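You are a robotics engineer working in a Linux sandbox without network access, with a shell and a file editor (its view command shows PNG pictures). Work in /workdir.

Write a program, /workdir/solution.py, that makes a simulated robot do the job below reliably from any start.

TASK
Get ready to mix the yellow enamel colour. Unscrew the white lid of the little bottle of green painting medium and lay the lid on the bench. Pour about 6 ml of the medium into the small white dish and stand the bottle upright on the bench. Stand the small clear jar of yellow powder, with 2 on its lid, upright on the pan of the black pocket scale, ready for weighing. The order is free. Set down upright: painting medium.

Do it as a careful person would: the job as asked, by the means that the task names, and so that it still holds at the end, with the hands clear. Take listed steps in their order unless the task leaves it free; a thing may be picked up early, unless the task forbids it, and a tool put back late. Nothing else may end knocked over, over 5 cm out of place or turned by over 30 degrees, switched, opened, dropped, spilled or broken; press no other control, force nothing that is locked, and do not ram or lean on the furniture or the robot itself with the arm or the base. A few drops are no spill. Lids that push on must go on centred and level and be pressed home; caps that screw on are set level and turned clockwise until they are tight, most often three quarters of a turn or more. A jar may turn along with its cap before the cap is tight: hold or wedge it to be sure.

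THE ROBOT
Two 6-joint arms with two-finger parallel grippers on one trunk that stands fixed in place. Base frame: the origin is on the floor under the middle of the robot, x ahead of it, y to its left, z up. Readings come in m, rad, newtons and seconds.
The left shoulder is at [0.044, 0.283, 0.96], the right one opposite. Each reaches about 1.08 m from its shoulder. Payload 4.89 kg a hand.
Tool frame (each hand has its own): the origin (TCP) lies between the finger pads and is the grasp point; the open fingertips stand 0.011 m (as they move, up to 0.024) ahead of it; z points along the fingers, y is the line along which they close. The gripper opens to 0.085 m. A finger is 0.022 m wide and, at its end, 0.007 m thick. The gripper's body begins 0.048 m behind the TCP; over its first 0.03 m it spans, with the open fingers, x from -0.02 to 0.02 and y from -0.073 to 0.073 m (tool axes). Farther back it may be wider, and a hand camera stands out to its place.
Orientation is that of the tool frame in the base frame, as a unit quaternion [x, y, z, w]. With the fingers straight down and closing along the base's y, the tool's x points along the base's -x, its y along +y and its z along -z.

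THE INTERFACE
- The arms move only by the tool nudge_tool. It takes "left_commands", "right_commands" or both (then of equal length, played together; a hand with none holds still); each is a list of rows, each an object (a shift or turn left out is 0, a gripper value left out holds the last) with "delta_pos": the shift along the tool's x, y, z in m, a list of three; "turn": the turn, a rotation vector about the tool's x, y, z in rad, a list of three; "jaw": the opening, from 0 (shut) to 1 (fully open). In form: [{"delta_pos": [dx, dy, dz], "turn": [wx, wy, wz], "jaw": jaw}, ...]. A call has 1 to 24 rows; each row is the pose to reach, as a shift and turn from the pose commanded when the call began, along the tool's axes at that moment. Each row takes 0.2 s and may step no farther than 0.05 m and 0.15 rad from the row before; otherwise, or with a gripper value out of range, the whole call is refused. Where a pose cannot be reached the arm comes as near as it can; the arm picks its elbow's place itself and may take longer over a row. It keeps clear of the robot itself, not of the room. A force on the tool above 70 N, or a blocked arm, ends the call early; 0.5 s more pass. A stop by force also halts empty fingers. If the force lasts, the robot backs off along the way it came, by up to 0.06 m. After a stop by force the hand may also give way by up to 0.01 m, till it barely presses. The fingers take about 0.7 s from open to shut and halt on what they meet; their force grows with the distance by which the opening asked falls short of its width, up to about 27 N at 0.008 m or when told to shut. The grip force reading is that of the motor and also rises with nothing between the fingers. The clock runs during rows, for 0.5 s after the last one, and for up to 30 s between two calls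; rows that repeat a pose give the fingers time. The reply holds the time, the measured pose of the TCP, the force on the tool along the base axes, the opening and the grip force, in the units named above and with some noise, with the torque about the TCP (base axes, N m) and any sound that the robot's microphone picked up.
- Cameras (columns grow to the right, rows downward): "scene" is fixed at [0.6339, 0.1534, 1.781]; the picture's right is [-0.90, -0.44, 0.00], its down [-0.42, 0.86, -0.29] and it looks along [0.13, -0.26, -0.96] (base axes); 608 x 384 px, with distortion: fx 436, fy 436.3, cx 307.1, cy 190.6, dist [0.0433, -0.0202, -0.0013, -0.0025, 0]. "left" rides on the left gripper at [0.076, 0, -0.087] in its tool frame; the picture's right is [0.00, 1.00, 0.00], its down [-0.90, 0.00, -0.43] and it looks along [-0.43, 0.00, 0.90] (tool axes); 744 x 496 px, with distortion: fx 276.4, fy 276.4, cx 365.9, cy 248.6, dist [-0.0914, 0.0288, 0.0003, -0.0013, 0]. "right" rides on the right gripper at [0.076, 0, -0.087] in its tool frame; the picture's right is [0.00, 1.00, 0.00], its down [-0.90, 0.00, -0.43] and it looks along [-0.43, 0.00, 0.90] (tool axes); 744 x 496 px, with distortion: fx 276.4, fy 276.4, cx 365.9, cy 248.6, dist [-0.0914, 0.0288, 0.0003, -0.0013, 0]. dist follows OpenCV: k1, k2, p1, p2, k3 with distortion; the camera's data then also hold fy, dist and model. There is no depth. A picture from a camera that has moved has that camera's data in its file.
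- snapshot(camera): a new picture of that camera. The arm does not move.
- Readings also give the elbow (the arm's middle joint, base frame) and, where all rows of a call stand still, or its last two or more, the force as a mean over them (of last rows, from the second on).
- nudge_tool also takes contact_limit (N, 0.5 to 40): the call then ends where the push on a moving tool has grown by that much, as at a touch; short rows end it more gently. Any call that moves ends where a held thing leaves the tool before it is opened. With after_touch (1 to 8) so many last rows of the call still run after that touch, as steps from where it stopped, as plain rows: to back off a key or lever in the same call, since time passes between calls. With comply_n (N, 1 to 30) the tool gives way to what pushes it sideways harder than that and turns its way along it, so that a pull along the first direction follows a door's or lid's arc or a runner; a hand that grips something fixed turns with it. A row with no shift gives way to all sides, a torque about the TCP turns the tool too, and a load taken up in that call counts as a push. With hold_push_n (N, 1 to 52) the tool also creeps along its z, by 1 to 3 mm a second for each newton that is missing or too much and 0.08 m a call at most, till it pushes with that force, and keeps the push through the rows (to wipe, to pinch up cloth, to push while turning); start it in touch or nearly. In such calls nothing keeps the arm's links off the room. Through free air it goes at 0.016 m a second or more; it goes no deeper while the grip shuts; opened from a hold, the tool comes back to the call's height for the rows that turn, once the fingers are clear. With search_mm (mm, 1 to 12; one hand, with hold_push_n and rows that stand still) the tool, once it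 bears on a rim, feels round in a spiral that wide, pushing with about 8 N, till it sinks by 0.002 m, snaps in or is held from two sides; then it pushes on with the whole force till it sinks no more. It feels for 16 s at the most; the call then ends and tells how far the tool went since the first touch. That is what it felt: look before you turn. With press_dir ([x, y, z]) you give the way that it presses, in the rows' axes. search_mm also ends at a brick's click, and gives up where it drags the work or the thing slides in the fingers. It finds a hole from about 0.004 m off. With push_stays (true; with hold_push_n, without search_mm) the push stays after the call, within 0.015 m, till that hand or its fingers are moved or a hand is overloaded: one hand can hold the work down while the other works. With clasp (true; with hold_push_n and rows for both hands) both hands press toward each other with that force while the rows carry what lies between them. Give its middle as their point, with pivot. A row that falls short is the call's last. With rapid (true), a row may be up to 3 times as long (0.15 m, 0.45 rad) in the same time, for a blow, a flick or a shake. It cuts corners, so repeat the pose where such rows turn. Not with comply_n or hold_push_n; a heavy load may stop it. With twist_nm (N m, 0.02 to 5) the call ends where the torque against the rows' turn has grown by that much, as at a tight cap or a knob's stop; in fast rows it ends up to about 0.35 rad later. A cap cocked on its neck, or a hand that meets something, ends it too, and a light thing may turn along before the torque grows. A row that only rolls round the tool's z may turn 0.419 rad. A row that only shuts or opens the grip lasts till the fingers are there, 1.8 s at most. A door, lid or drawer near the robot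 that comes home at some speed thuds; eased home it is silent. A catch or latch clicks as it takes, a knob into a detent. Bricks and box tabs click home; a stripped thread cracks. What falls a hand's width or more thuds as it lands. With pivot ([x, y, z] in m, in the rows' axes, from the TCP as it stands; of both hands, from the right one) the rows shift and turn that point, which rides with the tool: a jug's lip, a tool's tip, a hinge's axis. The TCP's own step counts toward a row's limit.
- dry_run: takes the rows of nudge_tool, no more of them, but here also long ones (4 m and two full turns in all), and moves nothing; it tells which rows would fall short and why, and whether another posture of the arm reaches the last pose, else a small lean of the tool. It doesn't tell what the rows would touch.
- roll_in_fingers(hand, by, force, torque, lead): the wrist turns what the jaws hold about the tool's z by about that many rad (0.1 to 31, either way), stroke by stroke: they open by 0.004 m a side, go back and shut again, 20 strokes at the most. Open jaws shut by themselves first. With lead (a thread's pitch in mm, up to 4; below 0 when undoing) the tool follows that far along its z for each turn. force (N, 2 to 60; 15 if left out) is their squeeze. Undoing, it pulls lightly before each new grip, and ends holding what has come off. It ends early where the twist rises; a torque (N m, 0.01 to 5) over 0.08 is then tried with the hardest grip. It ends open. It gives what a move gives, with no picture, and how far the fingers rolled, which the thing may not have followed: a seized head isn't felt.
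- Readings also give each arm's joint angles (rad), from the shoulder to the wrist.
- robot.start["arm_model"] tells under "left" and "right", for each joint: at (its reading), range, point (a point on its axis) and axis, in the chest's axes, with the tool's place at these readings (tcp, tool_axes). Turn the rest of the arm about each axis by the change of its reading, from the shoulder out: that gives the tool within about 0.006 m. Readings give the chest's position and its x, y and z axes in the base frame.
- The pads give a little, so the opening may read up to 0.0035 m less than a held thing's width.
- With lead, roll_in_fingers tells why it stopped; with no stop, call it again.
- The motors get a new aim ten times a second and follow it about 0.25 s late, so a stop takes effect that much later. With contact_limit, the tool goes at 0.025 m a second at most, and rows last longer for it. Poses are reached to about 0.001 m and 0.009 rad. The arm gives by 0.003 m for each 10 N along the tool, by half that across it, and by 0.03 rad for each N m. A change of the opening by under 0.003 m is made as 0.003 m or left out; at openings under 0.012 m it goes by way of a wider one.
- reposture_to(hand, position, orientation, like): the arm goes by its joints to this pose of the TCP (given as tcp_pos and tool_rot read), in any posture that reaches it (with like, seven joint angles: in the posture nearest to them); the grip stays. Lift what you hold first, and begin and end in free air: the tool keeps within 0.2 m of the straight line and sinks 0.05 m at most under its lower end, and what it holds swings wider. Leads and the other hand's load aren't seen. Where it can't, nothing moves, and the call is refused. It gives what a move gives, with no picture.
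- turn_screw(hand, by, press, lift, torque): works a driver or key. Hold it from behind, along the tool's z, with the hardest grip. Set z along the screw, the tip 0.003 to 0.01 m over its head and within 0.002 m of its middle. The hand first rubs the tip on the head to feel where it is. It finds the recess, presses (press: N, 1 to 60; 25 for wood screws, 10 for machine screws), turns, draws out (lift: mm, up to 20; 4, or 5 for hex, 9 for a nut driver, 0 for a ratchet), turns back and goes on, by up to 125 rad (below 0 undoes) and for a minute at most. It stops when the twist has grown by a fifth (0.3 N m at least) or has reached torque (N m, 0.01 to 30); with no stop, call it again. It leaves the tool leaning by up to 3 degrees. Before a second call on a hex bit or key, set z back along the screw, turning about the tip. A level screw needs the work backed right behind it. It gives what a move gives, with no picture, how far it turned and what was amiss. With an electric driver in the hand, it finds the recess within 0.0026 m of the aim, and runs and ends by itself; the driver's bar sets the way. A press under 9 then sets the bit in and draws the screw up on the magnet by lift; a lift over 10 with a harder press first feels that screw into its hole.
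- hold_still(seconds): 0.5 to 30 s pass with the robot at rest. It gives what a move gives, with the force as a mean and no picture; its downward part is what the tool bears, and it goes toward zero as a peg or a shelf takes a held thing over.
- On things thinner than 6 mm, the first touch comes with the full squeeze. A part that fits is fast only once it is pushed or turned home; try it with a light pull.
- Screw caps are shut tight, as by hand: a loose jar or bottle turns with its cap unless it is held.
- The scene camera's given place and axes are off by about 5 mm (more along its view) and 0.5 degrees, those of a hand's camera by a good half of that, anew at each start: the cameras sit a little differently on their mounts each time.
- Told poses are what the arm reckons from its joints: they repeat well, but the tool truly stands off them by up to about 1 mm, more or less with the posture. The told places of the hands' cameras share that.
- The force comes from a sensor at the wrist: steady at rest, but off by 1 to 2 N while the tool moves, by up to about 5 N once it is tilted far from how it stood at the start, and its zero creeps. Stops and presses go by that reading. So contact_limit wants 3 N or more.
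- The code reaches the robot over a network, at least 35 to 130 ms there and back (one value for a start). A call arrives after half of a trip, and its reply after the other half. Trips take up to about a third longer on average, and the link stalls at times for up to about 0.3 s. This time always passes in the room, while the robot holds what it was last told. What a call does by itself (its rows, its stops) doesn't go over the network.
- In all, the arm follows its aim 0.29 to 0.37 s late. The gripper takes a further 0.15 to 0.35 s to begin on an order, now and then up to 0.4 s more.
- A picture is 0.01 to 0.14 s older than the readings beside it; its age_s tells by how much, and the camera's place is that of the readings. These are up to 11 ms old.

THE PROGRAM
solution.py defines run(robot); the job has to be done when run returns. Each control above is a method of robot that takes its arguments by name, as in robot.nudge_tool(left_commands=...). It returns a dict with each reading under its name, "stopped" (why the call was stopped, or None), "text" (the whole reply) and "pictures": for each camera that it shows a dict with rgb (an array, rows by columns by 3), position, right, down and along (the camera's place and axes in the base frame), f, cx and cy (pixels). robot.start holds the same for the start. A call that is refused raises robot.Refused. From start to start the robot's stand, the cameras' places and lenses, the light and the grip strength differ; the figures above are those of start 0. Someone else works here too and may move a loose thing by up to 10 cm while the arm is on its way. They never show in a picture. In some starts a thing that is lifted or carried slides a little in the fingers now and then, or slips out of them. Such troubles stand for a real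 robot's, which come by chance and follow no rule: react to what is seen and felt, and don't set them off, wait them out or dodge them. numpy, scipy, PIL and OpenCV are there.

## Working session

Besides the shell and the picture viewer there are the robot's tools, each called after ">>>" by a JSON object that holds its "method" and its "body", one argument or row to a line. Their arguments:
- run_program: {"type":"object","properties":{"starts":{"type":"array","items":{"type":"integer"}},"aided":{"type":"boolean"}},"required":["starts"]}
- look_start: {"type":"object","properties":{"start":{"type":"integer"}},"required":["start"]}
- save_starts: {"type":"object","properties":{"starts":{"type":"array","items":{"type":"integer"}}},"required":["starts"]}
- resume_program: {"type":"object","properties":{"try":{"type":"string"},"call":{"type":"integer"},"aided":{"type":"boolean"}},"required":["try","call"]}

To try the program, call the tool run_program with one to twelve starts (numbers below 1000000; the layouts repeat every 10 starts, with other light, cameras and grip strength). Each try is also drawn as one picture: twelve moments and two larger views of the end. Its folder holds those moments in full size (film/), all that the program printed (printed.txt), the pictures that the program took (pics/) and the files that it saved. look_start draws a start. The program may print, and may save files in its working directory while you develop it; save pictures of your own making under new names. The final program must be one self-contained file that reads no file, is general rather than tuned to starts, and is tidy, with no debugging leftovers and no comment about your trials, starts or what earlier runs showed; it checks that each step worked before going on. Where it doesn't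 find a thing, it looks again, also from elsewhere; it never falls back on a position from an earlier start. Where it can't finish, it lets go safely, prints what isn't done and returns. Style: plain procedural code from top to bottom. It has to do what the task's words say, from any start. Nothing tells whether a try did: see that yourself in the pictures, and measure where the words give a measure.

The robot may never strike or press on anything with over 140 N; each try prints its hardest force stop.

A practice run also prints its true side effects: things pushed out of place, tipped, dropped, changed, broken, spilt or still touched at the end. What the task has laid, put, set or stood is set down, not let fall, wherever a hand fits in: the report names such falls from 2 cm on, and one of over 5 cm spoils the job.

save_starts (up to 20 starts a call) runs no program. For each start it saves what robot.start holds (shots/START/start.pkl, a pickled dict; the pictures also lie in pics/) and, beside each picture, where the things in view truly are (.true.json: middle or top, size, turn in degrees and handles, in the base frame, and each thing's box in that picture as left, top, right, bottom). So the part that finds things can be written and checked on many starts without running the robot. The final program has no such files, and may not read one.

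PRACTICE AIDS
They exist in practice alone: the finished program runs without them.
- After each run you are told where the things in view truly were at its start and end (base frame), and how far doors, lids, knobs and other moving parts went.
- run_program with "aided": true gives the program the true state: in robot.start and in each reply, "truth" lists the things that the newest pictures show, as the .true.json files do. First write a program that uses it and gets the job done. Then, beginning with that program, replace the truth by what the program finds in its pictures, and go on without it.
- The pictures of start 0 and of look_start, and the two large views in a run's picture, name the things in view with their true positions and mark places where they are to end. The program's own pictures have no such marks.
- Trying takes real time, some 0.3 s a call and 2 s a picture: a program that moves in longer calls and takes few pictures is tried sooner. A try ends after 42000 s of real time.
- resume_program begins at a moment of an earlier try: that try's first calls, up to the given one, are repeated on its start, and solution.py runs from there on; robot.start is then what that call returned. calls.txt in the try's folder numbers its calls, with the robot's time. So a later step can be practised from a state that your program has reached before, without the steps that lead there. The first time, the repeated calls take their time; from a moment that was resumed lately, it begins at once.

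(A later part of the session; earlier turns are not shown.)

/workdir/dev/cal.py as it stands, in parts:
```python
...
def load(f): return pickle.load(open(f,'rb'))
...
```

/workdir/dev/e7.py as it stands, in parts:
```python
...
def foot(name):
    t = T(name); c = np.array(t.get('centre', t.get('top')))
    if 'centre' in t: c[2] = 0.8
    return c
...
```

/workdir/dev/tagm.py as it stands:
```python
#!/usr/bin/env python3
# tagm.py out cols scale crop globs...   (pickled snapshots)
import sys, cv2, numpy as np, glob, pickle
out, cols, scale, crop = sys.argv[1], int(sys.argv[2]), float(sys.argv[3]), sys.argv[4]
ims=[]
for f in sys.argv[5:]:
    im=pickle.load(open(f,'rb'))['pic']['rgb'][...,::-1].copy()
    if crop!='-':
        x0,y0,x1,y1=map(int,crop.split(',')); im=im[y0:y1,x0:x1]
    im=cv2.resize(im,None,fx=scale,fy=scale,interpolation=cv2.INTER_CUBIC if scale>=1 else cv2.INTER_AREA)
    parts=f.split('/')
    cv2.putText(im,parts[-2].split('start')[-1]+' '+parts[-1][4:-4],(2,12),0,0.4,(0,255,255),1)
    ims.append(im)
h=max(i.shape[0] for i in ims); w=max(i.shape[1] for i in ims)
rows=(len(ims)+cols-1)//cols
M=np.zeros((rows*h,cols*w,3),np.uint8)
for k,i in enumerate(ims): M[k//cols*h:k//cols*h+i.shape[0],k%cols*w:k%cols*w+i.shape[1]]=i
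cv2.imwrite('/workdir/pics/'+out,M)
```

View /workdir/start0/pics/000_scene.png

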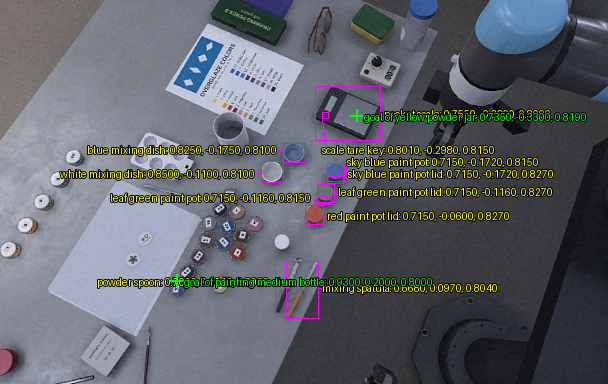

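```bash
cd /workdir; ls runs/008_start3 | head -80; dev/tagm.py m.png 2 1.0 - runs/008_start3/*right_survey0* runs/008_start3/*right_survey2* runs/008_start3/*left_survey0* runs/008_start3/*left_survey2*; cat shots/0/pics/*scene*.true.json | head -c 5000
```

```text
calls.txt
film
film.png
pics
printed.txt
snap000_right_survey0.pkl
snap001_right_survey1.pkl
snap002_right_survey2.pkl
snap003_right_survey3.pkl
snap004_right_survey4.pkl
snap005_right_survey5.pkl
snap006_left_survey0.pkl
snap007_left_survey1.pkl
snap008_left_survey2.pkl
snap009_left_survey3.pkl
snap010_left_survey4.pkl
snap011_left_survey5.pkl
snap012_left_jarhigh.pkl
snap013_left_jarnear.pkl
snap014_left_jaraxis.pkl
snap015_left_jarheld.pkl
snap016_left_jarover.pkl
snap017_left_jarset.pkl
snap018_right_jarhigh.pkl
snap019_right_jarnear.pkl
snap020_right_jaraxis.pkl
snap021_right_jarheld.pkl
snap022_right_jarover.pkl
snap023_right_jarset.pkl
snap024_right_dish.pkl
snap025_left_bottletop.pkl
snap026_left_bottlefar.pkl
snap027_left_bottlenear.pkl
snap028_left_bottlein.pkl
snap029_left_bottleheld.pkl
snap030_right_lidtop.pkl
snap031_right_lidheld.pkl
snap032_right_lidset.pkl
snap033_right_standing.pkl
snap034_left_standing.pkl
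snap035_right_before.pkl
snap036_left_before.pkl
snap037_left_overdish.pkl
snap038_right_p30.pkl
snap039_left_p30.pkl
snap040_left_p69.pkl
snap041_right_pool.pkl
snap042_right_after.pkl
snap043_left_after.pkl
snap044_right_stood.pkl
snap045_left_stood.pkl
snap046_left_free.pkl
snap047_right_pooltop.pkl
solution.py
{"time_s": 0.0, "things": [{"name": "painting medium bottle", "centre": [0.75, 0.03, 0.825], "size": [0.028, 0.028, 0.05], "yaw": -90.0, "tilt": 0, "foot_top_z": [0.8, 0.85]}, {"name": "white mixing dish", "centre": [0.85, -0.11, 0.81], "size": [0.05, 0.05, 0.02], "yaw": -90.0, "tilt": 0, "foot_top_z": [0.8, 0.82], "box": [261, 161, 283, 182]}, {"name": "work bench", "top": [0.93, 0.2, 0.8], "size": [1.64, 0.54], "yaw": -90.0}, {"name": "yellow powder jar", "centre": [0.831, 0.167, 0.809], "size": [0.037, 0.037, 0.018], "yaw": -90.0, "tilt": 0, "foot_top_z": [0.8, 0.818]}, {"name": "scale pan", "top": [0.735, -0.33, 0.819], "size": [0.08, 0.08], "yaw": -90.0}, {"name": "sky blue paint pot lid", "centre": [0.715, -0.172, 0.827], "size": [0.04, 0.04, 0.009], "yaw": -90.0, "tilt": 0, "foot_top_z": [0.823, 0.832], "box": [327, 163, 344, 181]}, {"name": "leaf green paint pot lid", "centre": [0.715, -0.116, 0.827], "size": [0.04, 0.04, 0.009], "yaw": -90.0, "tilt": 0, "foot_top_z": [0.823, 0.832], "box": [317, 184, 334, 202]}, {"name": "sky blue paint pot", "centre": [0.715, -0.172, 0.815], "size": [0.036, 0.036, 0.03], "yaw": -90.0, "tilt": 0, "foot_top_z": [0.8, 0.83], "box": [327, 176, 343, 183]}, {"name": "leaf green paint pot", "centre": [0.715, -0.116, 0.815], "size": [0.036, 0.036, 0.03], "yaw": -90.0, "tilt": 0, "foot_top_z": [0.8, 0.83], "box": [317, 196, 331, 204]}, {"name": "mixing spatula", "centre": [0.668, 0.097, 0.804], "size": [0.135, 0.01, 0.008], "yaw":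 -92.0, "tilt": 0, "foot_top_z": [0.8, 0.808], "box": [286, 261, 318, 318]}, {"name": "red paint pot lid", "centre": [0.715, -0.06, 0.827], "size": [0.04, 0.04, 0.009], "yaw": -90.0, "tilt": 0, "foot_top_z": [0.823, 0.832], "box": [305, 205, 323, 224]}, {"name": "powder spoon", "centre": [0.7, 0.101, 0.803], "size": [0.128, 0.015, 0.007], "yaw": -86.0, "tilt": 0, "foot_top_z": [0.8, 0.807], "box": [275, 257, 301, 313]}, {"name": "pocket scale", "centre": [0.755, -0.33, 0.809], "size": [0.095, 0.135, 0.019], "yaw": -90.0, "tilt": 0, "foot_top_z": [0.8, 0.819], "box": [315, 86, 380, 140]}, {"name": "red paint pot", "centre": [0.715, -0.06, 0.815], "size": [0.036, 0.036, 0.03], "yaw": -90.0, "tilt": 0, "foot_top_z": [0.8, 0.83]}, {"name": "scale tare key", "centre": [0.801, -0.298, 0.815], "handles": [[0.801, -0.298, 0.817]], "moves": "slides", "axis": [0.0, 0.0, -1.0], "now": -0.0, "shut_open": [0.0, 0.002], "box": [322, 112, 328, 118]}, {"name": "blue mixing dish", "centre": [0.825, -0.175, 0.81], "size": [0.05, 0.05, 0.02], "yaw": -90.0, "tilt": 0, "foot_top_z": [0.8, 0.82], "box": [283, 143, 305, 162]}]}
```

View /workdir/pics/m.png

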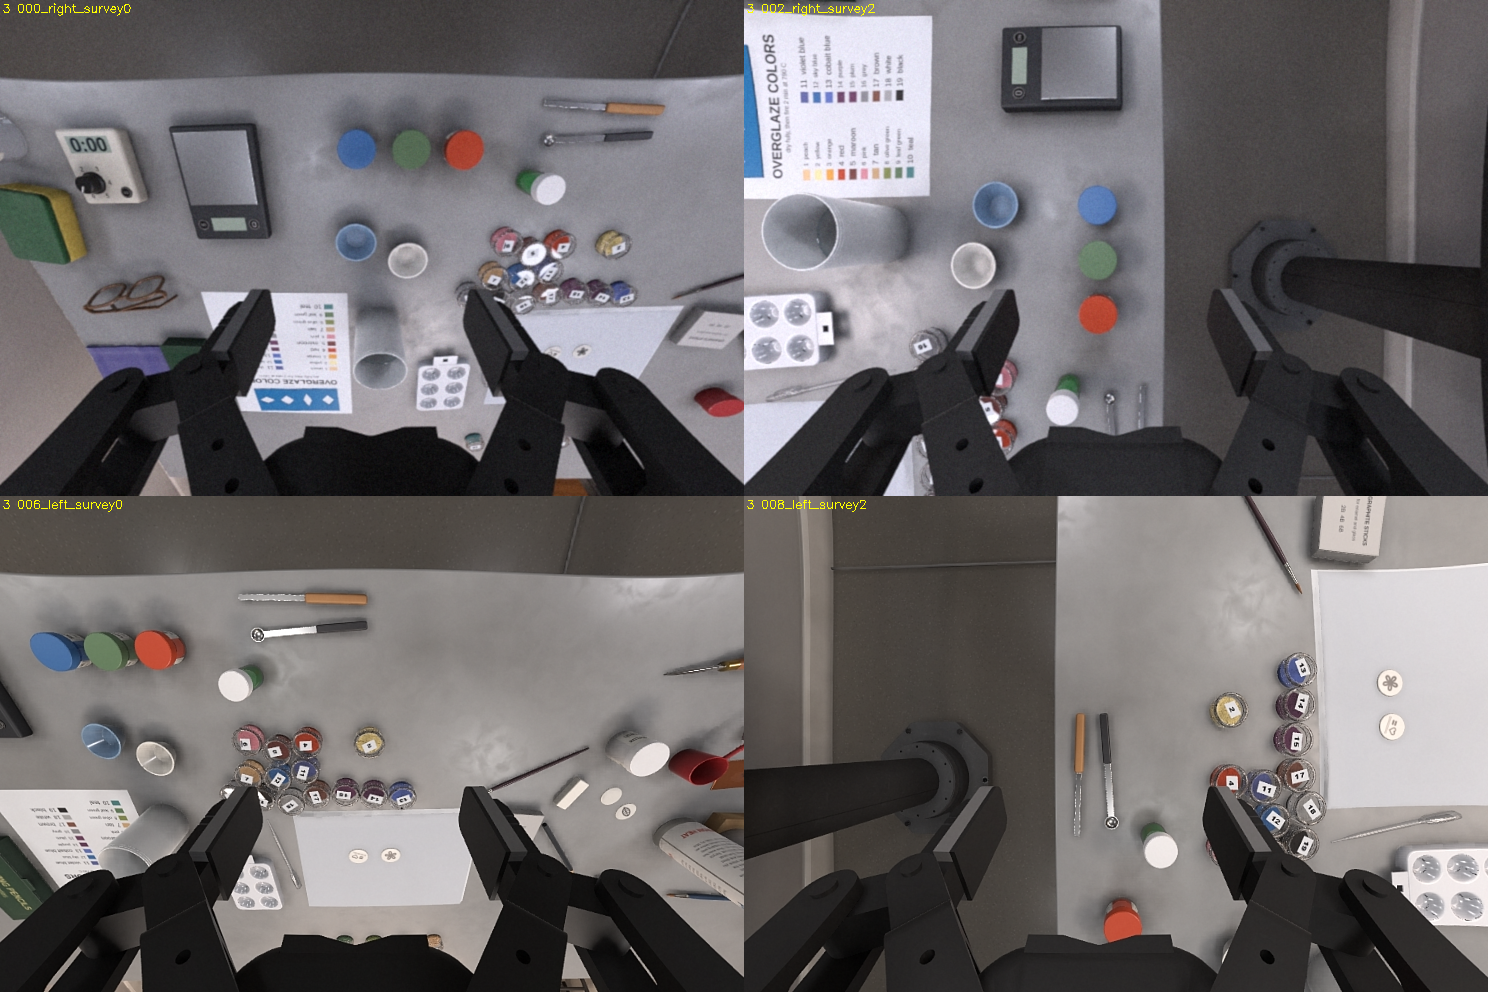

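```bash
cd /workdir; R=runs/008_start4; dev/tagm.py m.png 4 1.6 250,160,480,380 $R/*left_bottlenear* $R/*left_bottleheld* $R/*left_standing* $R/*left_after* $R/*left_overdish* $R/*left_p30* $R/*left_jarnear* $R/*left_jarheld* $R/*right_jarover* $R/*right_lidtop* $R/*right_lidheld* $R/*left_free*; python3 -c "
import pickle
s=pickle.load(open('shots/1/start.pkl','rb'))
print(s.keys()); print(s['arm_model']['left']); print({k:v for k,v in s['pictures']['left'].items() if k!='rgb'})"
```

```text
dict_keys(['stopped', 'text', 't', 'left_tcp_pos', 'left_tool_rot', 'left_wrist_force', 'left_ft_torque', 'left_grip_width', 'left_finger_force', 'left_joint angles', 'left_elbow', 'right_tcp_pos', 'right_tool_rot', 'right_wrist_force', 'right_ft_torque', 'right_grip_width', 'right_finger_force', 'right_joint angles', 'right_elbow', 'chest position', 'chest axes', 'pictures', 'arm_model'])
{'at': [0.12881, 0.20159, 0.0, 1.3837, 1.58633, 1.5708, 0.12863], 'range': [[-2.96706, 2.96706], [-1.65806, 1.95477], [0.0, 0.0], [0.03491, 2.86234], [-1.15192, 4.76475], [-2.96706, 2.96706], [-3.05433, 3.05433]], 'point': [[0.06, 0.42, 0.0], [0.0423, 0.2831, 0.0], [0.0423, 0.2831, 0.0], [0.1435, 0.4021, 0.4164], [0.5322, 0.3518, 0.4107], [0.5159, 0.2258, 0.4107], [0.6152, 0.213, 0.3107]], 'axis': [[0.0, 0.0, -1.0], [0.1284, 0.9917, 0.0], [0.0, 0.0, 0.0], [0.1284, 0.9917, 0.0], [-0.1284, -0.9917, 0.0], [0.9917, -0.1284, 0.0009], [-0.0009, 0.0001, 1.0]], 'slides': [False, False, False, False, False, False, False], 'tcp': [0.6153, 0.213, 0.1687], 'tool_axes': [[-1.0, 0.0001, -0.0009], [0.0001, 1.0, -0.0001], [0.0009, -0.0001, -1.0]]}
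{'position': array([0.539 , 0.2133, 1.2159]), 'right': array([ 1.e-04,  1.e+00, -5.e-04]), 'down': array([9.018e-01, 2.000e-04, 4.321e-01]), 'along': array([ 4.321e-01, -5.000e-04, -9.018e-01]), 'f': 276.4, 'cx': 365.9, 'cy': 248.6, 'fy': 276.4, 'dist': array([-0.0914,  0.0288,  0.0003, -0.0013,  0.    ]), 'model': 'radial', 'age_s': 0.036}
```

View /workdir/pics/m.png

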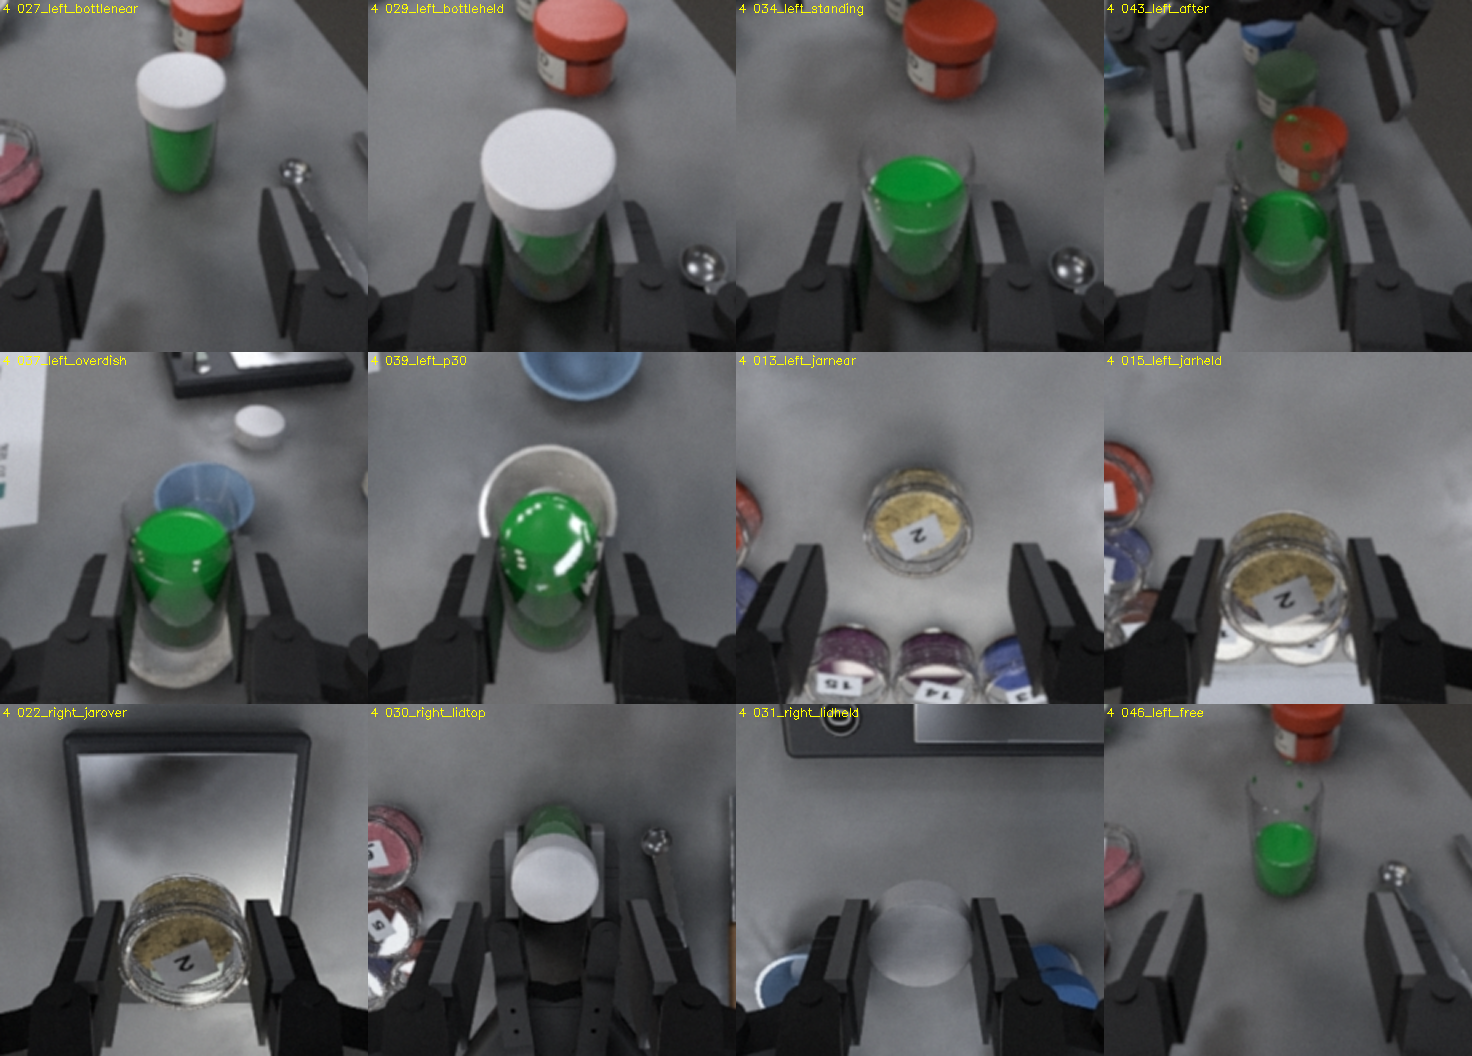

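```bash
mkdir -p /workdir/src && cd /workdir/src && cat > a_head.py <<'EOF'
"""Gets the yellow enamel colour ready for mixing.

The jar of yellow powder goes onto the pan of the scale. Then the left hand holds the
bottle of medium while the right hand unscrews the lid and lays it down, and the left
hand pours the dose into the white dish and stands the bottle on the bench.

Lengths are in metres, angles in radians and volumes in millilitres. The place of a
thing is the middle of its foot.
"""
import itertools
import math

import cv2
import numpy as np
from scipy import ndimage
from scipy.optimize import brentq, least_squares
from scipy.spatial.transform import Rotation

DOSE = 6.0

BOTTLE_RADIUS, BOTTLE_HEIGHT, BORE_RADIUS, BOTTLE_FLOOR = 0.014, 0.050, 0.0125, 0.002
LID_RADIUS, LID_HEIGHT, LID_TOP, LID_PITCH = 0.016, 0.011, 0.052, 0.0025
JAR_RADIUS, JAR_HEIGHT, POWDER_RADIUS, POWDER_HEIGHT = 0.0185, 0.018, 0.015, 0.009
DISH_RADIUS, DISH_HEIGHT, DISH_FLOOR, DISH_FLOOR_RADIUS, DISH_FLARE = 0.025, 0.020, 0.002, 0.013, 0.556
SCALE_LENGTH, SCALE_WIDTH, SCALE_HEIGHT, PAN_HEIGHT, PAN_OFFSET = 0.135, 0.095, 0.015, 0.019, 0.020

FULL_OPENING = 0.085
UP = np.array([0.0, 0.0, 1.0])
LEVEL = np.array([1.0, 1.0, 0.0])
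SIDE = {"left": 1, "right": -1}

NOW = {}     # the newest readings
WORLD = {}   # what has been measured of the cameras, the bench and the things on it


# ---------------------------------------------------------------- geometry

def toward(heading):
    """The level unit vector of a heading, or of each of several."""
    return np.stack([np.cos(heading), np.sin(heading), np.zeros_like(heading)], -1)


def turned(vector):
    return Rotation.from_rotvec(vector).as_matrix()


def apart(a, b):
    """The distance between places, seen from above."""
    return np.linalg.norm((a - b) * LEVEL, axis=-1)


def tool_axes(heading, lean=0.0):
    """Fingers that lean from straight down toward the heading, the camera on that side."""
    z = math.sin(lean) * toward(heading) - math.cos(lean) * UP
    x = math.cos(lean) * toward(heading) + math.sin(lean) * UP
    return np.column_stack([x, np.cross(z, x), z])


def pose(hand):
    return np.array(NOW[hand + "_tcp_pos"], float), Rotation.from_quat(NOW[hand + "_tool_rot"]).as_matrix()


def opening(hand):
    return NOW[hand + "_grip_width"]


AROUND = toward(np.linspace(0, 2 * math.pi, 72, endpoint=False))


EOF
cat > b_cam.py <<'EOF'
# ---------------------------------------------------------------- cameras

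def project(picture, points):
    seen = (points - picture["place"]) @ picture["axes"] @ picture["lens"].T
    return seen[..., :2] / np.maximum(seen[..., 2:], 1e-6)


def rays(picture, pixels):
    pixels = np.concatenate([pixels, np.ones_like(pixels[..., :1])], -1)
    return pixels @ np.linalg.inv(picture["lens"]).T @ picture["axes"].T


def sample(picture, image, points):
    """The values of a one-channel image where the points show; NaN where they don't."""
    pixels = project(picture, points)
    image = np.where(picture["clear"], image, np.nan)
    return ndimage.map_coordinates(image, [pixels[..., 1], pixels[..., 0]], order=1, cval=np.nan)


def develop(shot, hand):
    """Takes the distortion out of a hand camera's shot and marks what the fingers leave clear."""
    lens = np.array([[shot["f"], 0, shot["cx"]], [0, shot.get("fy", shot["f"]), shot["cy"]], [0, 0, 1]])
    rows, columns = shot["rgb"].shape[:2]
    maps = cv2.initUndistortRectifyMap(lens, np.array(shot.get("dist", np.zeros(5))), None, lens,
                                       (columns, rows), cv2.CV_32FC1)
    picture = {"rgb": cv2.remap(shot["rgb"].astype(np.float32), *maps, cv2.INTER_CUBIC).clip(1, 255),
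               "lens": lens, "place": np.array(shot["position"]),
               "axes": np.column_stack([shot["right"], shot["down"], shot["along"]])}
    position, axes = pose(hand)
    eye = (picture["place"] - position) @ axes
    sight = rays(picture, np.dstack(np.meshgrid(np.arange(columns), np.arange(rows)))) @ axes
    picture["clear"] = np.ones((rows, columns), bool)
    for finger_side in (-0.012, 0.012):
        passes = eye + sight * (finger_side - eye[0]) / np.minimum(sight[..., :1], -1e-6)
        between = (abs(passes[..., 1]) < opening(hand) / 2 - 0.004) & (passes[..., 2] > -0.02)
        picture["clear"] &= between | (passes[..., 2] > fingertip(opening(hand)) + 0.008)
    return picture


def fingertip(width):
    """How far the fingertips stand ahead of the TCP at an opening."""
    return 0.024 - 0.013 * (width / FULL_OPENING) ** 2.5


def remount(picture, error):
    """The picture with its camera shifted and turned in its own axes."""
    return dict(picture, place=picture["place"] + picture["axes"] @ error[:3],
                axes=picture["axes"] @ turned(error[3:]))


def crossing(first, first_pixels, second, second_pixels):
    """Where pairs of rays meet, by how much they miss each other, and how far off that is."""
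    u, v = rays(first, first_pixels), rays(second, second_pixels)
    normal = np.cross(u, v)
    size = np.linalg.norm(normal, axis=1) + 1e-9
    base = second["place"] - first["place"]
    depths = np.array([(np.cross(base, w) * normal).sum(1) / size ** 2 for w in (v, u)])
    return first["place"] + depths[0][:, None] * u, normal @ base / size, depths


def calibrate(pictures):
    """The error of a camera's mount that makes its views agree, and the points they share."""
    sift = cv2.SIFT_create(contrastThreshold=0.02, enable_precise_upscale=True)
    features = []
    for picture in pictures:
        grey = cv2.normalize(picture["rgb"].mean(2), None, 0, 255, cv2.NORM_MINMAX, cv2.CV_8U)
        marks = [mark for mark in sift.detect(grey, picture["clear"].astype(np.uint8)) if mark.size < 12]
        marks, looks = sift.compute(grey, marks)
        features.append((np.array([mark.pt for mark in marks]), looks))
    pairs = []
    for i, j in itertools.combinations(range(len(pictures)), 2):
        if min(len(features[i][0]), len(features[j][0])) < 2:
            continue
        matches = [best for best, rival in cv2.BFMatcher().knnMatch(features[i][1], features[j][1], 2)
                   if best.distance < 0.8 * rival.distance]
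        here = features[i][0][[match.queryIdx for match in matches]]
        there = features[j][0][[match.trainIdx for match in matches]]
        _, miss, depths = crossing(pictures[i], here, pictures[j], there)
        good = (abs(miss) < 0.015) & (depths.min(0) > 0.14) & (depths.max(0) < 0.55)
        pairs.append((i, here[good], j, there[good]))
    if sum(len(pair[1]) for pair in pairs) < 40:
        raise RuntimeError("the cameras show too little of the bench")

    def crossings(error):
        views = [remount(picture, error) for picture in pictures]
        return [crossing(views[i], here, views[j], there) for i, here, j, there in pairs]

    def misses(error):
        pixels = [miss / np.hypot(*depths) * pictures[0]["lens"][0, 0] for _, miss, depths in crossings(error)]
        return np.concatenate(pixels + [error[:3] / 0.01, error[3:] / 0.02])

    error = np.zeros(6)
    for slack in (2.0, 0.3):
        error = least_squares(misses, error, loss="cauchy", f_scale=slack, x_scale=0.003).x
    points = np.vstack([found[0] for found in crossings(error)])
    return error, points[abs(misses(error)[:-6]) < 0.5]


def top_view(picture, corner, shape, cell, image=None):
    """A level plane as seen from straight above (rows along x, columns along y), and where it shows."""
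    plane = np.column_stack([[0, cell, 0], [cell, 0, 0], corner - picture["place"]])
    warp = picture["lens"] @ picture["axes"].T @ plane
    flags = cv2.WARP_INVERSE_MAP | cv2.INTER_LINEAR
    view = cv2.warpPerspective(picture["rgb"] if image is None else image, warp, shape[::-1], flags=flags,
                               borderMode=cv2.BORDER_REPLICATE)
    shows = cv2.warpPerspective(picture["clear"].astype(np.uint8), warp, shape[::-1], flags=flags)
    ahead = warp[2, 1] * np.arange(shape[0])[:, None] + warp[2, 0] * np.arange(shape[1]) + warp[2, 2]
    return view, (shows > 0) & (ahead > 0)


EOF
cat > /workdir/dev/h.py <<'EOF'
# harness: loads src/*.py into this namespace
import glob, pickle, sys, time
for _f in sorted(glob.glob('/workdir/src/[a-y]_*.py')): exec(compile(open(_f).read(), _f, 'exec'))
np.set_printoptions(precision=4, suppress=True, linewidth=170)
OFF={0:[0.1,0,0],1:[0,0,0],2:[0.05,0.05,0]}
def off(s): return np.array(OFF[s%10%3])
def raw(f):
    d=pickle.load(open(f,'rb')); NOW.update(d['now']); hand=f.split('/')[-1].split('_')[1]
    return develop(d['pic'],hand)
def show(ims, cols=None, name='m.png'):
    ims=[np.clip(i if i.ndim==3 else np.dstack([i]*3),0,255).astype(np.uint8)[...,::-1] for i in ims]
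    cols=cols or len(ims); h=max(i.shape[0] for i in ims); w=max(i.shape[1] for i in ims)
    M=np.zeros((-(-len(ims)//cols)*h,cols*w,3),np.uint8)
    for k,i in enumerate(ims): M[k//cols*h:k//cols*h+i.shape[0],k%cols*w:k%cols*w+i.shape[1]]=i
    cv2.imwrite('/workdir/pics/'+name,M)
EOF
cd /workdir/dev && cat > t1.py <<'EOF'
from h import *
out={}
for s in (0,2,3,4):
    for hand in ('left','right'):
        t=time.time()
        pics=[raw(f) for f in sorted(glob.glob(f'../runs/008_start{s}/*{hand}_survey*'))[:5]]
        e,P=calibrate(pics)
        print(s,hand,(e*1000).round(1),len(P),np.histogram(P[:,2],np.arange(0.793,0.824,0.002))[0],round(time.time()-t,1))
        pics=[remount(p,e) for p in pics]
        meds=[]
        for p in pics:
            v,ok=top_view(p,np.array([0.6,-0.4,0.8])+off(s),(100,400),0.002)
            meds.append(np.median(v[ok],0).round())
        print('   ',np.array(meds).tolist())
        out[s,hand]=e
pickle.dump(out,open('fix2.pkl','wb'))
p=pics[0]; q=raw(glob.glob('../runs/008_start4/*jarnear*')[0])
show([cv2.resize(x['rgb']+~x['clear'][...,None]*np.float32([80,0,0]),None,fx=.6,fy=.6) for x in (p,q)])
EOF
python3 t1.py; python3 -c "
import pickle
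for k,v in pickle.load(open('fix.pkl','rb')).items(): print(k,(v*1000).round(1))"
```

```text
0 left [-0.1  0.1 -1.8 -3.6 -4.3 -1.5] 272 [ 8  2 10 14  8 22  7  9 11 11 21 32 45 33  9] 0.9
    [[143.0, 146.0, 155.0], [143.0, 146.0, 154.0], [155.0, 159.0, 167.0], [142.0, 145.0, 154.0], [135.0, 137.0, 145.0]]
0 right [-0.7  1.  -2.6 -6.8 -4.3  6.3] 245 [10  9 12 27 27 15 14 19 12  5 15 14 18 17  2] 0.9
    [[163.0, 169.0, 184.0], [140.0, 145.0, 158.0], [135.0, 140.0, 154.0], [160.0, 165.0, 179.0], [151.0, 156.0, 170.0]]
2 left [ 1.5  1.   4.5 -0.4  4.8  0.6] 394 [  3   1   3   4   8  11  11  12   9   7   4  16  56 125  68] 0.8
    [[139.0, 133.0, 134.0], [134.0, 127.0, 128.0], [135.0, 129.0, 130.0], [139.0, 133.0, 133.0], [127.0, 122.0, 122.0]]
2 right [ 0.1  0.9  0.4 -2.3  3.1  4.2] 322 [ 5 16 29 63 26 17  9  7  9 13 13 14 26 26  6] 0.9
    [[136.0, 122.0, 119.0], [143.0, 129.0, 126.0], [134.0, 122.0, 120.0], [129.0, 116.0, 112.0], [125.0, 112.0, 111.0]]
3 left [ 2.8  2.4  5.8  4.8 -0.9  2.2] 200 [ 1  5  4  3  8 19 11  7  4  5  8  7  8 50 28] 0.7
    [[141.0, 136.0, 134.0], [144.0, 139.0, 136.0], [154.0, 149.0, 146.0], [139.0, 133.0, 131.0], [140.0, 134.0, 131.0]]
3 right [ 0.1  1.5  0.9 -4.7 -7.   3. ] 242 [ 1  3  8 34 21 21 16 13  4 11  4  5  7 31 23] 0.9
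    [[137.0, 135.0, 143.0], [136.0, 133.0, 142.0], [137.0, 135.0, 144.0], [141.0, 138.0, 146.0], [138.0, 136.0, 144.0]]
4 left [ 1.9  0.4 -2.7 -4.8  0.9  6.1] 513 [ 2  4  4  9 20 17 29 19 20 17 14 36 43 97 97] 0.8
    [[123.0, 124.0, 127.0], [119.0, 119.0, 122.0], [126.0, 127.0, 131.0], [131.0, 132.0, 135.0], [131.0, 132.0, 136.0]]
4 right [-0.1 -2.  -5.   0.6  4.5  7. ] 560 [ 15  24  56 112  80  33  23  11  11  10   8   9  32  49  32] 0.8
    [[121.0, 122.0, 126.0], [131.0, 133.0, 138.0], [111.0, 113.0, 117.0], [123.0, 123.0, 128.0], [108.0, 110.0, 114.0]]
(0, 'left') [-0.5 -0.3 -2.  -4.9 -3.3 -1.9]
(0, 'right') [-2.3  1.3 -1.3 -4.8 -1.1  5.5]
(2, 'left') [1.3 1.3 4.4 0.1 5.2 0.4]
(2, 'right') [ 0.1  1.3  0.1 -1.8  3.   4.9]
(3, 'left') [ 2.7  2.8  5.7  5.9 -0.7  2.5]
(3, 'right') [-0.4  1.1  1.4 -5.2 -5.8  2.3]
(4, 'left') [ 1.6  0.6 -2.7 -4.2  2.1  4.8]
(4, 'right') [ 0.1 -1.9 -4.9  0.8  3.9  7.5]
```

View /workdir/pics/m.png

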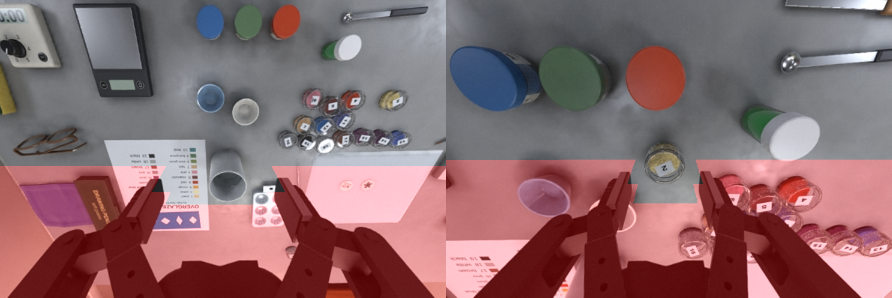

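```bash
cd /workdir/src && python3 - <<'EOF'
s=open('b_cam.py').read()
a=s.index('    picture["clear"] = np.ones'); b=s.index('    return picture\n')
s=s[:a]+'''    passes = eye + sight * (0.012 - eye[0]) / np.minimum(sight[..., :1], -1e-6)
    aside = abs(passes[..., 1]) - opening(hand) / 2
    behind = fingertip(opening(hand)) - passes[..., 2]
    picture["clear"] = ((behind < -0.016) | (aside > 0.024 + 0.75 * behind)
                        | (aside < -0.13 * opening(hand)) & (behind < 0.04))
'''+s[b:]
open('b_cam.py','w').write(s)
EOF
cd ../dev; sed -i 's/fx=.6,fy=.6/fx=.8,fy=.8/' t1.py; python3 t1.py | grep -v '^  '
cat > t2.py <<'EOF'
from h import *
import warnings; warnings.simplefilter('ignore')
FIX=pickle.load(open('fix2.pkl','rb'))
ims=[]
for s in (0,3):
    t=time.time()
    pics=[remount(raw(f),FIX[s,hand]) for hand in ('left','right') for f in sorted(glob.glob(f'../runs/008_start{s}/*{hand}_survey*'))[:5]]
    corner=np.array([0.5,-0.5,0.8])+off(s); shape=(160,290); cell=0.003
    feats=[]
    for p in pics:
        v,ok=top_view(p,np.array([0.6,-0.4,0.8])+off(s),(100,400),0.002)
        L=np.log(cv2.GaussianBlur(p['rgb']/np.median(v[ok],0),(0,0),1.0)+0.1)
        g=L.mean(2)
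        f=np.dstack([g-cv2.GaussianBlur(g,(0,0),3), L[...,0]-L[...,1], L[...,2]-L[...,1], 0.4*(g-0.095)]).astype(np.float32)
        edge=np.hypot(cv2.Sobel(g,-1,1,0),cv2.Sobel(g,-1,0,1))/8
        fg=(edge>0.025)|(np.hypot(f[...,1],f[...,2])>0.10)|(g<-0.6)
        fg=cv2.morphologyEx(fg.astype(np.uint8),cv2.MORPH_CLOSE,np.ones((5,5)))
        lab,n=ndimage.label(~fg.astype(bool)); size=np.bincount(lab.ravel()); fg=(fg>0)|(size[lab]<3000)
        feats.append((f,fg.astype(np.float32)))
    zs=np.arange(0,0.1,0.004); hull=[];cost=[]
    for z in zs:
        V=[top_view(p,corner+z*UP,shape,cell,f) for p,(f,_) in zip(pics,feats)]
        G=np.array([top_view(p,corner+z*UP,shape,cell,g)[0] for p,(_,g) in zip(pics,feats)])
        F=np.array([v[0] for v in V]); W=np.array([v[1] for v in V]); n=W.sum(0)+1e-6
        m=(F*W[...,None]).sum(0)/n[...,None]
        cost.append(cv2.blur((abs(F-m).sum(-1)*W).sum(0)/np.maximum(n-1,.1),(5,5)))
        hull.append((G*W).sum(0)>=0.8*n-0.01)
    hull=np.array(hull); cost=np.array(cost)
    H=np.cumprod(hull,0).sum(0)*0.004
    Hm=(hull*zs[:,None,None]).max(0)
    Z=zs[np.where(hull,cost,9).argmin(0)]
    print(time.time()-t)
    cm=lambda a: cv2.applyColorMap(np.clip(a/0.1*255,0,255).astype(np.uint8),cv2.COLORMAP_TURBO)[...,::-1]
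    ims+=[cv2.resize(x,None,fx=1.6,fy=1.6,interpolation=0) for x in (cm(H),cm(Z))]+[cv2.resize(pics[5]['rgb']*(0.5+0.7*feats[5][1][...,None]),None,fx=.52,fy=.52)]
show(ims,3,'n.png')
EOF
python3 t2.py
```

```text
0 left [-0.4  0.1 -1.9 -3.6 -3.7 -1.4] 342 [ 9  1 16 30 20 22 12  7 19 12 25 30 62 34  8] 0.9
0 right [-1.6  1.  -2.8 -6.6 -2.2  6.7] 355 [ 6 14 22 41 31 27 21 24 18 15 18 21 27 18  3] 0.8
2 left [ 1.4  0.9  4.6 -0.6  5.1  0.5] 436 [  3   3   5  22  14  28  10  17  13  10   5  13  51 108  77] 0.8
2 right [ 0.1  0.7  0.5 -2.7  3.   4.2] 434 [ 5 22 38 80 42 26 12 11 18 15 19 13 34 32  9] 0.9
3 left [ 2.8  2.2  5.7  4.2 -0.9  1.8] 231 [ 3  4  4 11 13 19 11 10  5  7  8  5  8 45 39] 0.8
3 right [-0.2  1.5  0.8 -4.8 -6.1  2.6] 348 [ 2  5 22 37 32 34 29 11 11 20  9  5 14 43 21] 0.8
4 left [ 1.9  0.3 -2.7 -5.   0.8  6.2] 523 [  2   4   3   9  21  20  28  19  20  17  15  32  46  95 102] 0.7
4 right [ 0.1 -2.2 -4.8  0.3  4.1  6.7] 659 [ 12  29  53 138  98  53  31  12  18   8  10  11  37  57  32] 0.8
1.2859492301940918
1.2359049320220947
```

View /workdir/pics/m.png

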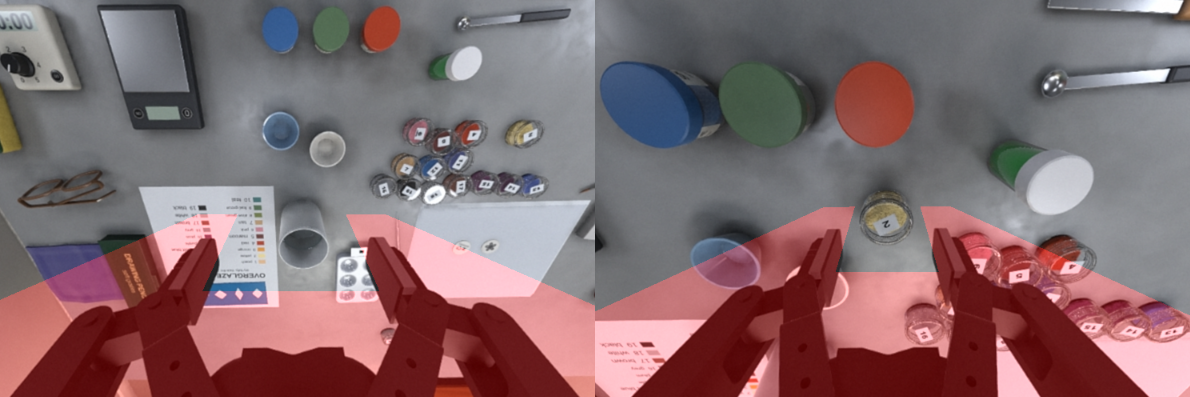

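View /workdir/pics/n.png

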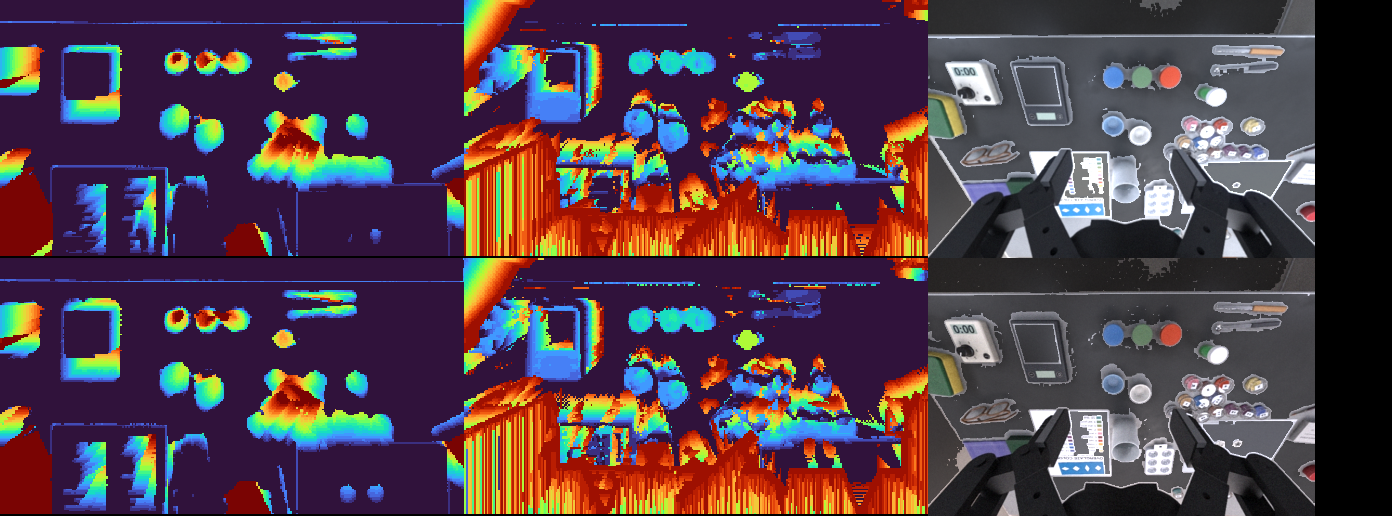

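```bash
cd /workdir/src && sed -i 's/(behind < -0.016) | (aside > 0.024 + 0.75 \* behind)/(behind < -0.009) | (aside > 0.02 + 0.6 * behind)/; s/& (behind < 0.04))/\& (behind < 0.045))/' b_cam.py && cat > c_see.py <<'EOF'
# ---------------------------------------------------------------- seeing

def brightness(rgb):
    return np.log(rgb.mean(-1) + 0.1)


def greenness(rgb):
    return (rgb[..., 1] - np.maximum(rgb[..., 0], rgb[..., 2])) / (rgb[..., 1] + 0.1)


def yellowness(rgb):
    """Positive for yellow, negative for tan, orange and green."""
    red, green, blue = rgb[..., 0], rgb[..., 1], rgb[..., 2]
    return (green - blue - 2 * abs(red - green - 0.3 * (green - blue))) / (green + 0.1)


def disc(radius, cell):
    span = np.arange(-round(radius / cell), round(radius / cell) + 1) * cell
    return (np.hypot(span[:, None], span) <= radius + cell / 4).astype(np.uint8)


def disc_mean(image, radius, cell):
    kernel = disc(radius, cell)
    return cv2.filter2D(image.astype(np.float32), -1, kernel / kernel.sum())


def clutter(picture):
    """1 where a picture shows something other than wide, smooth, grey bench."""
    logs = np.log(cv2.GaussianBlur(picture["rgb"], (0, 0), 1.0) + 0.1)
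    grey = logs.mean(2)
    edges = np.hypot(cv2.Sobel(grey, -1, 1, 0), cv2.Sobel(grey, -1, 0, 1)) / 8
    tint = np.hypot(logs[..., 0] - logs[..., 1], logs[..., 2] - logs[..., 1])
    marked = ((edges > 0.028) | (tint > 0.12) | (grey < -0.8)).astype(np.uint8)
    marked = cv2.morphologyEx(marked, cv2.MORPH_CLOSE, np.ones((5, 5))) > 0
    patches, _ = ndimage.label(~marked)
    marked |= np.bincount(patches.ravel())[patches] < 0.03 * patches.size
    return marked.astype(np.float32)


def map_bench(pictures):
    """Maps where the bench is bare and how tall the things on it stand."""
    corner, shape = WORLD["grid"][0, 0], WORLD["grid"].shape[:2]
    layers = []
    for picture in pictures:
        logs = np.log(cv2.GaussianBlur(picture["rgb"], (0, 0), 1.0) + 0.1)
        grey = logs.mean(2)
        layers.append(np.dstack([clutter(picture), grey - 0.7 * cv2.GaussianBlur(grey, (0, 0), 3),
                                 logs[..., 0] - grey, logs[..., 2] - grey]))
    heights = np.arange(0, 0.12, 0.004)
    solid, discord = [np.ones(shape, bool)], []
    for height in heights:
        views, shows = map(np.array, zip(*(top_view(picture, corner + height * UP, shape, MAP_CELL, layer)
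                                           for picture, layer in zip(pictures, layers))))
        count = shows.sum(0)
        mean = (views * shows[..., None]).sum(0) / np.maximum(count, 1)[..., None]
        spread = (abs(views - mean)[..., 1:].sum(-1) * shows).sum(0) / np.maximum(count - 1, 1)
        solid.append(solid[-1] & ((mean[..., 0] >= 0.79) | (count == 0)))
        discord.append(np.where(solid[-1], cv2.blur(np.where(count > 1, spread, 1 - height), (7, 7)), np.inf))
    patches, _ = ndimage.label(ndimage.binary_opening(~solid[1], iterations=2))
    bare = patches == 1 + np.bincount(patches.ravel())[1:].argmax()
    tall = ndimage.median_filter(heights[np.argmin(discord, 0)] + 0.002 * solid[1], 3)
    tall[:bare.any(1).argmax()] = 0
    WORLD.update(bare=bare, tall=tall)


EOF
sed -i 's/^FULL_OPENING = 0.085/FULL_OPENING = 0.085\nMAP_CELL = 0.003/' a_head.py
cd ../dev; cat >> h.py <<'EOF'
def mkgrid():
    X,Y=np.meshgrid(np.arange(0.42,1.08,MAP_CELL),np.arange(-0.54,0.54,MAP_CELL),indexing='ij'); WORLD['grid']=np.dstack([X,Y,0*X+0.8]); WORLD['bench']=0.8
FIX=pickle.load(open('/workdir/dev/fix2.pkl','rb'))
def old(s,hand,tag):
    out=[]
    for f in sorted(glob.glob(f'/workdir/runs/008_start{s}/*{hand}_{tag}.pkl')):
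        p=remount(raw(f),FIX[s,hand])
        v,ok=top_view(p,np.array([0.6,-0.4,0.8])+off(s),(100,400),0.002)
        p['rgb']=p['rgb']/np.median(v[ok],0); out.append(p)
    return out
cm=lambda a,top=0.1: cv2.applyColorMap(np.clip(a/top*255,0,255).astype(np.uint8),cv2.COLORMAP_TURBO)[...,::-1]
EOF
cat > t2.py <<'EOF'
from h import *
mkgrid(); ims=[]
for s in (0,2,3,4):
    pics=old(s,'left','survey[0-4]')+old(s,'right','survey[0-4]')
    t=time.time(); map_bench(pics); print(time.time()-t)
    im=cm(WORLD['tall']).copy(); im[WORLD['bare']]=128
    ims.append(cv2.resize(im,None,fx=1.8,fy=1.8,interpolation=0))
show(ims,2)
EOF
python3 t2.py
```

```text
1.5761754512786865
1.5019078254699707
1.522613525390625
1.5234887599945068
```

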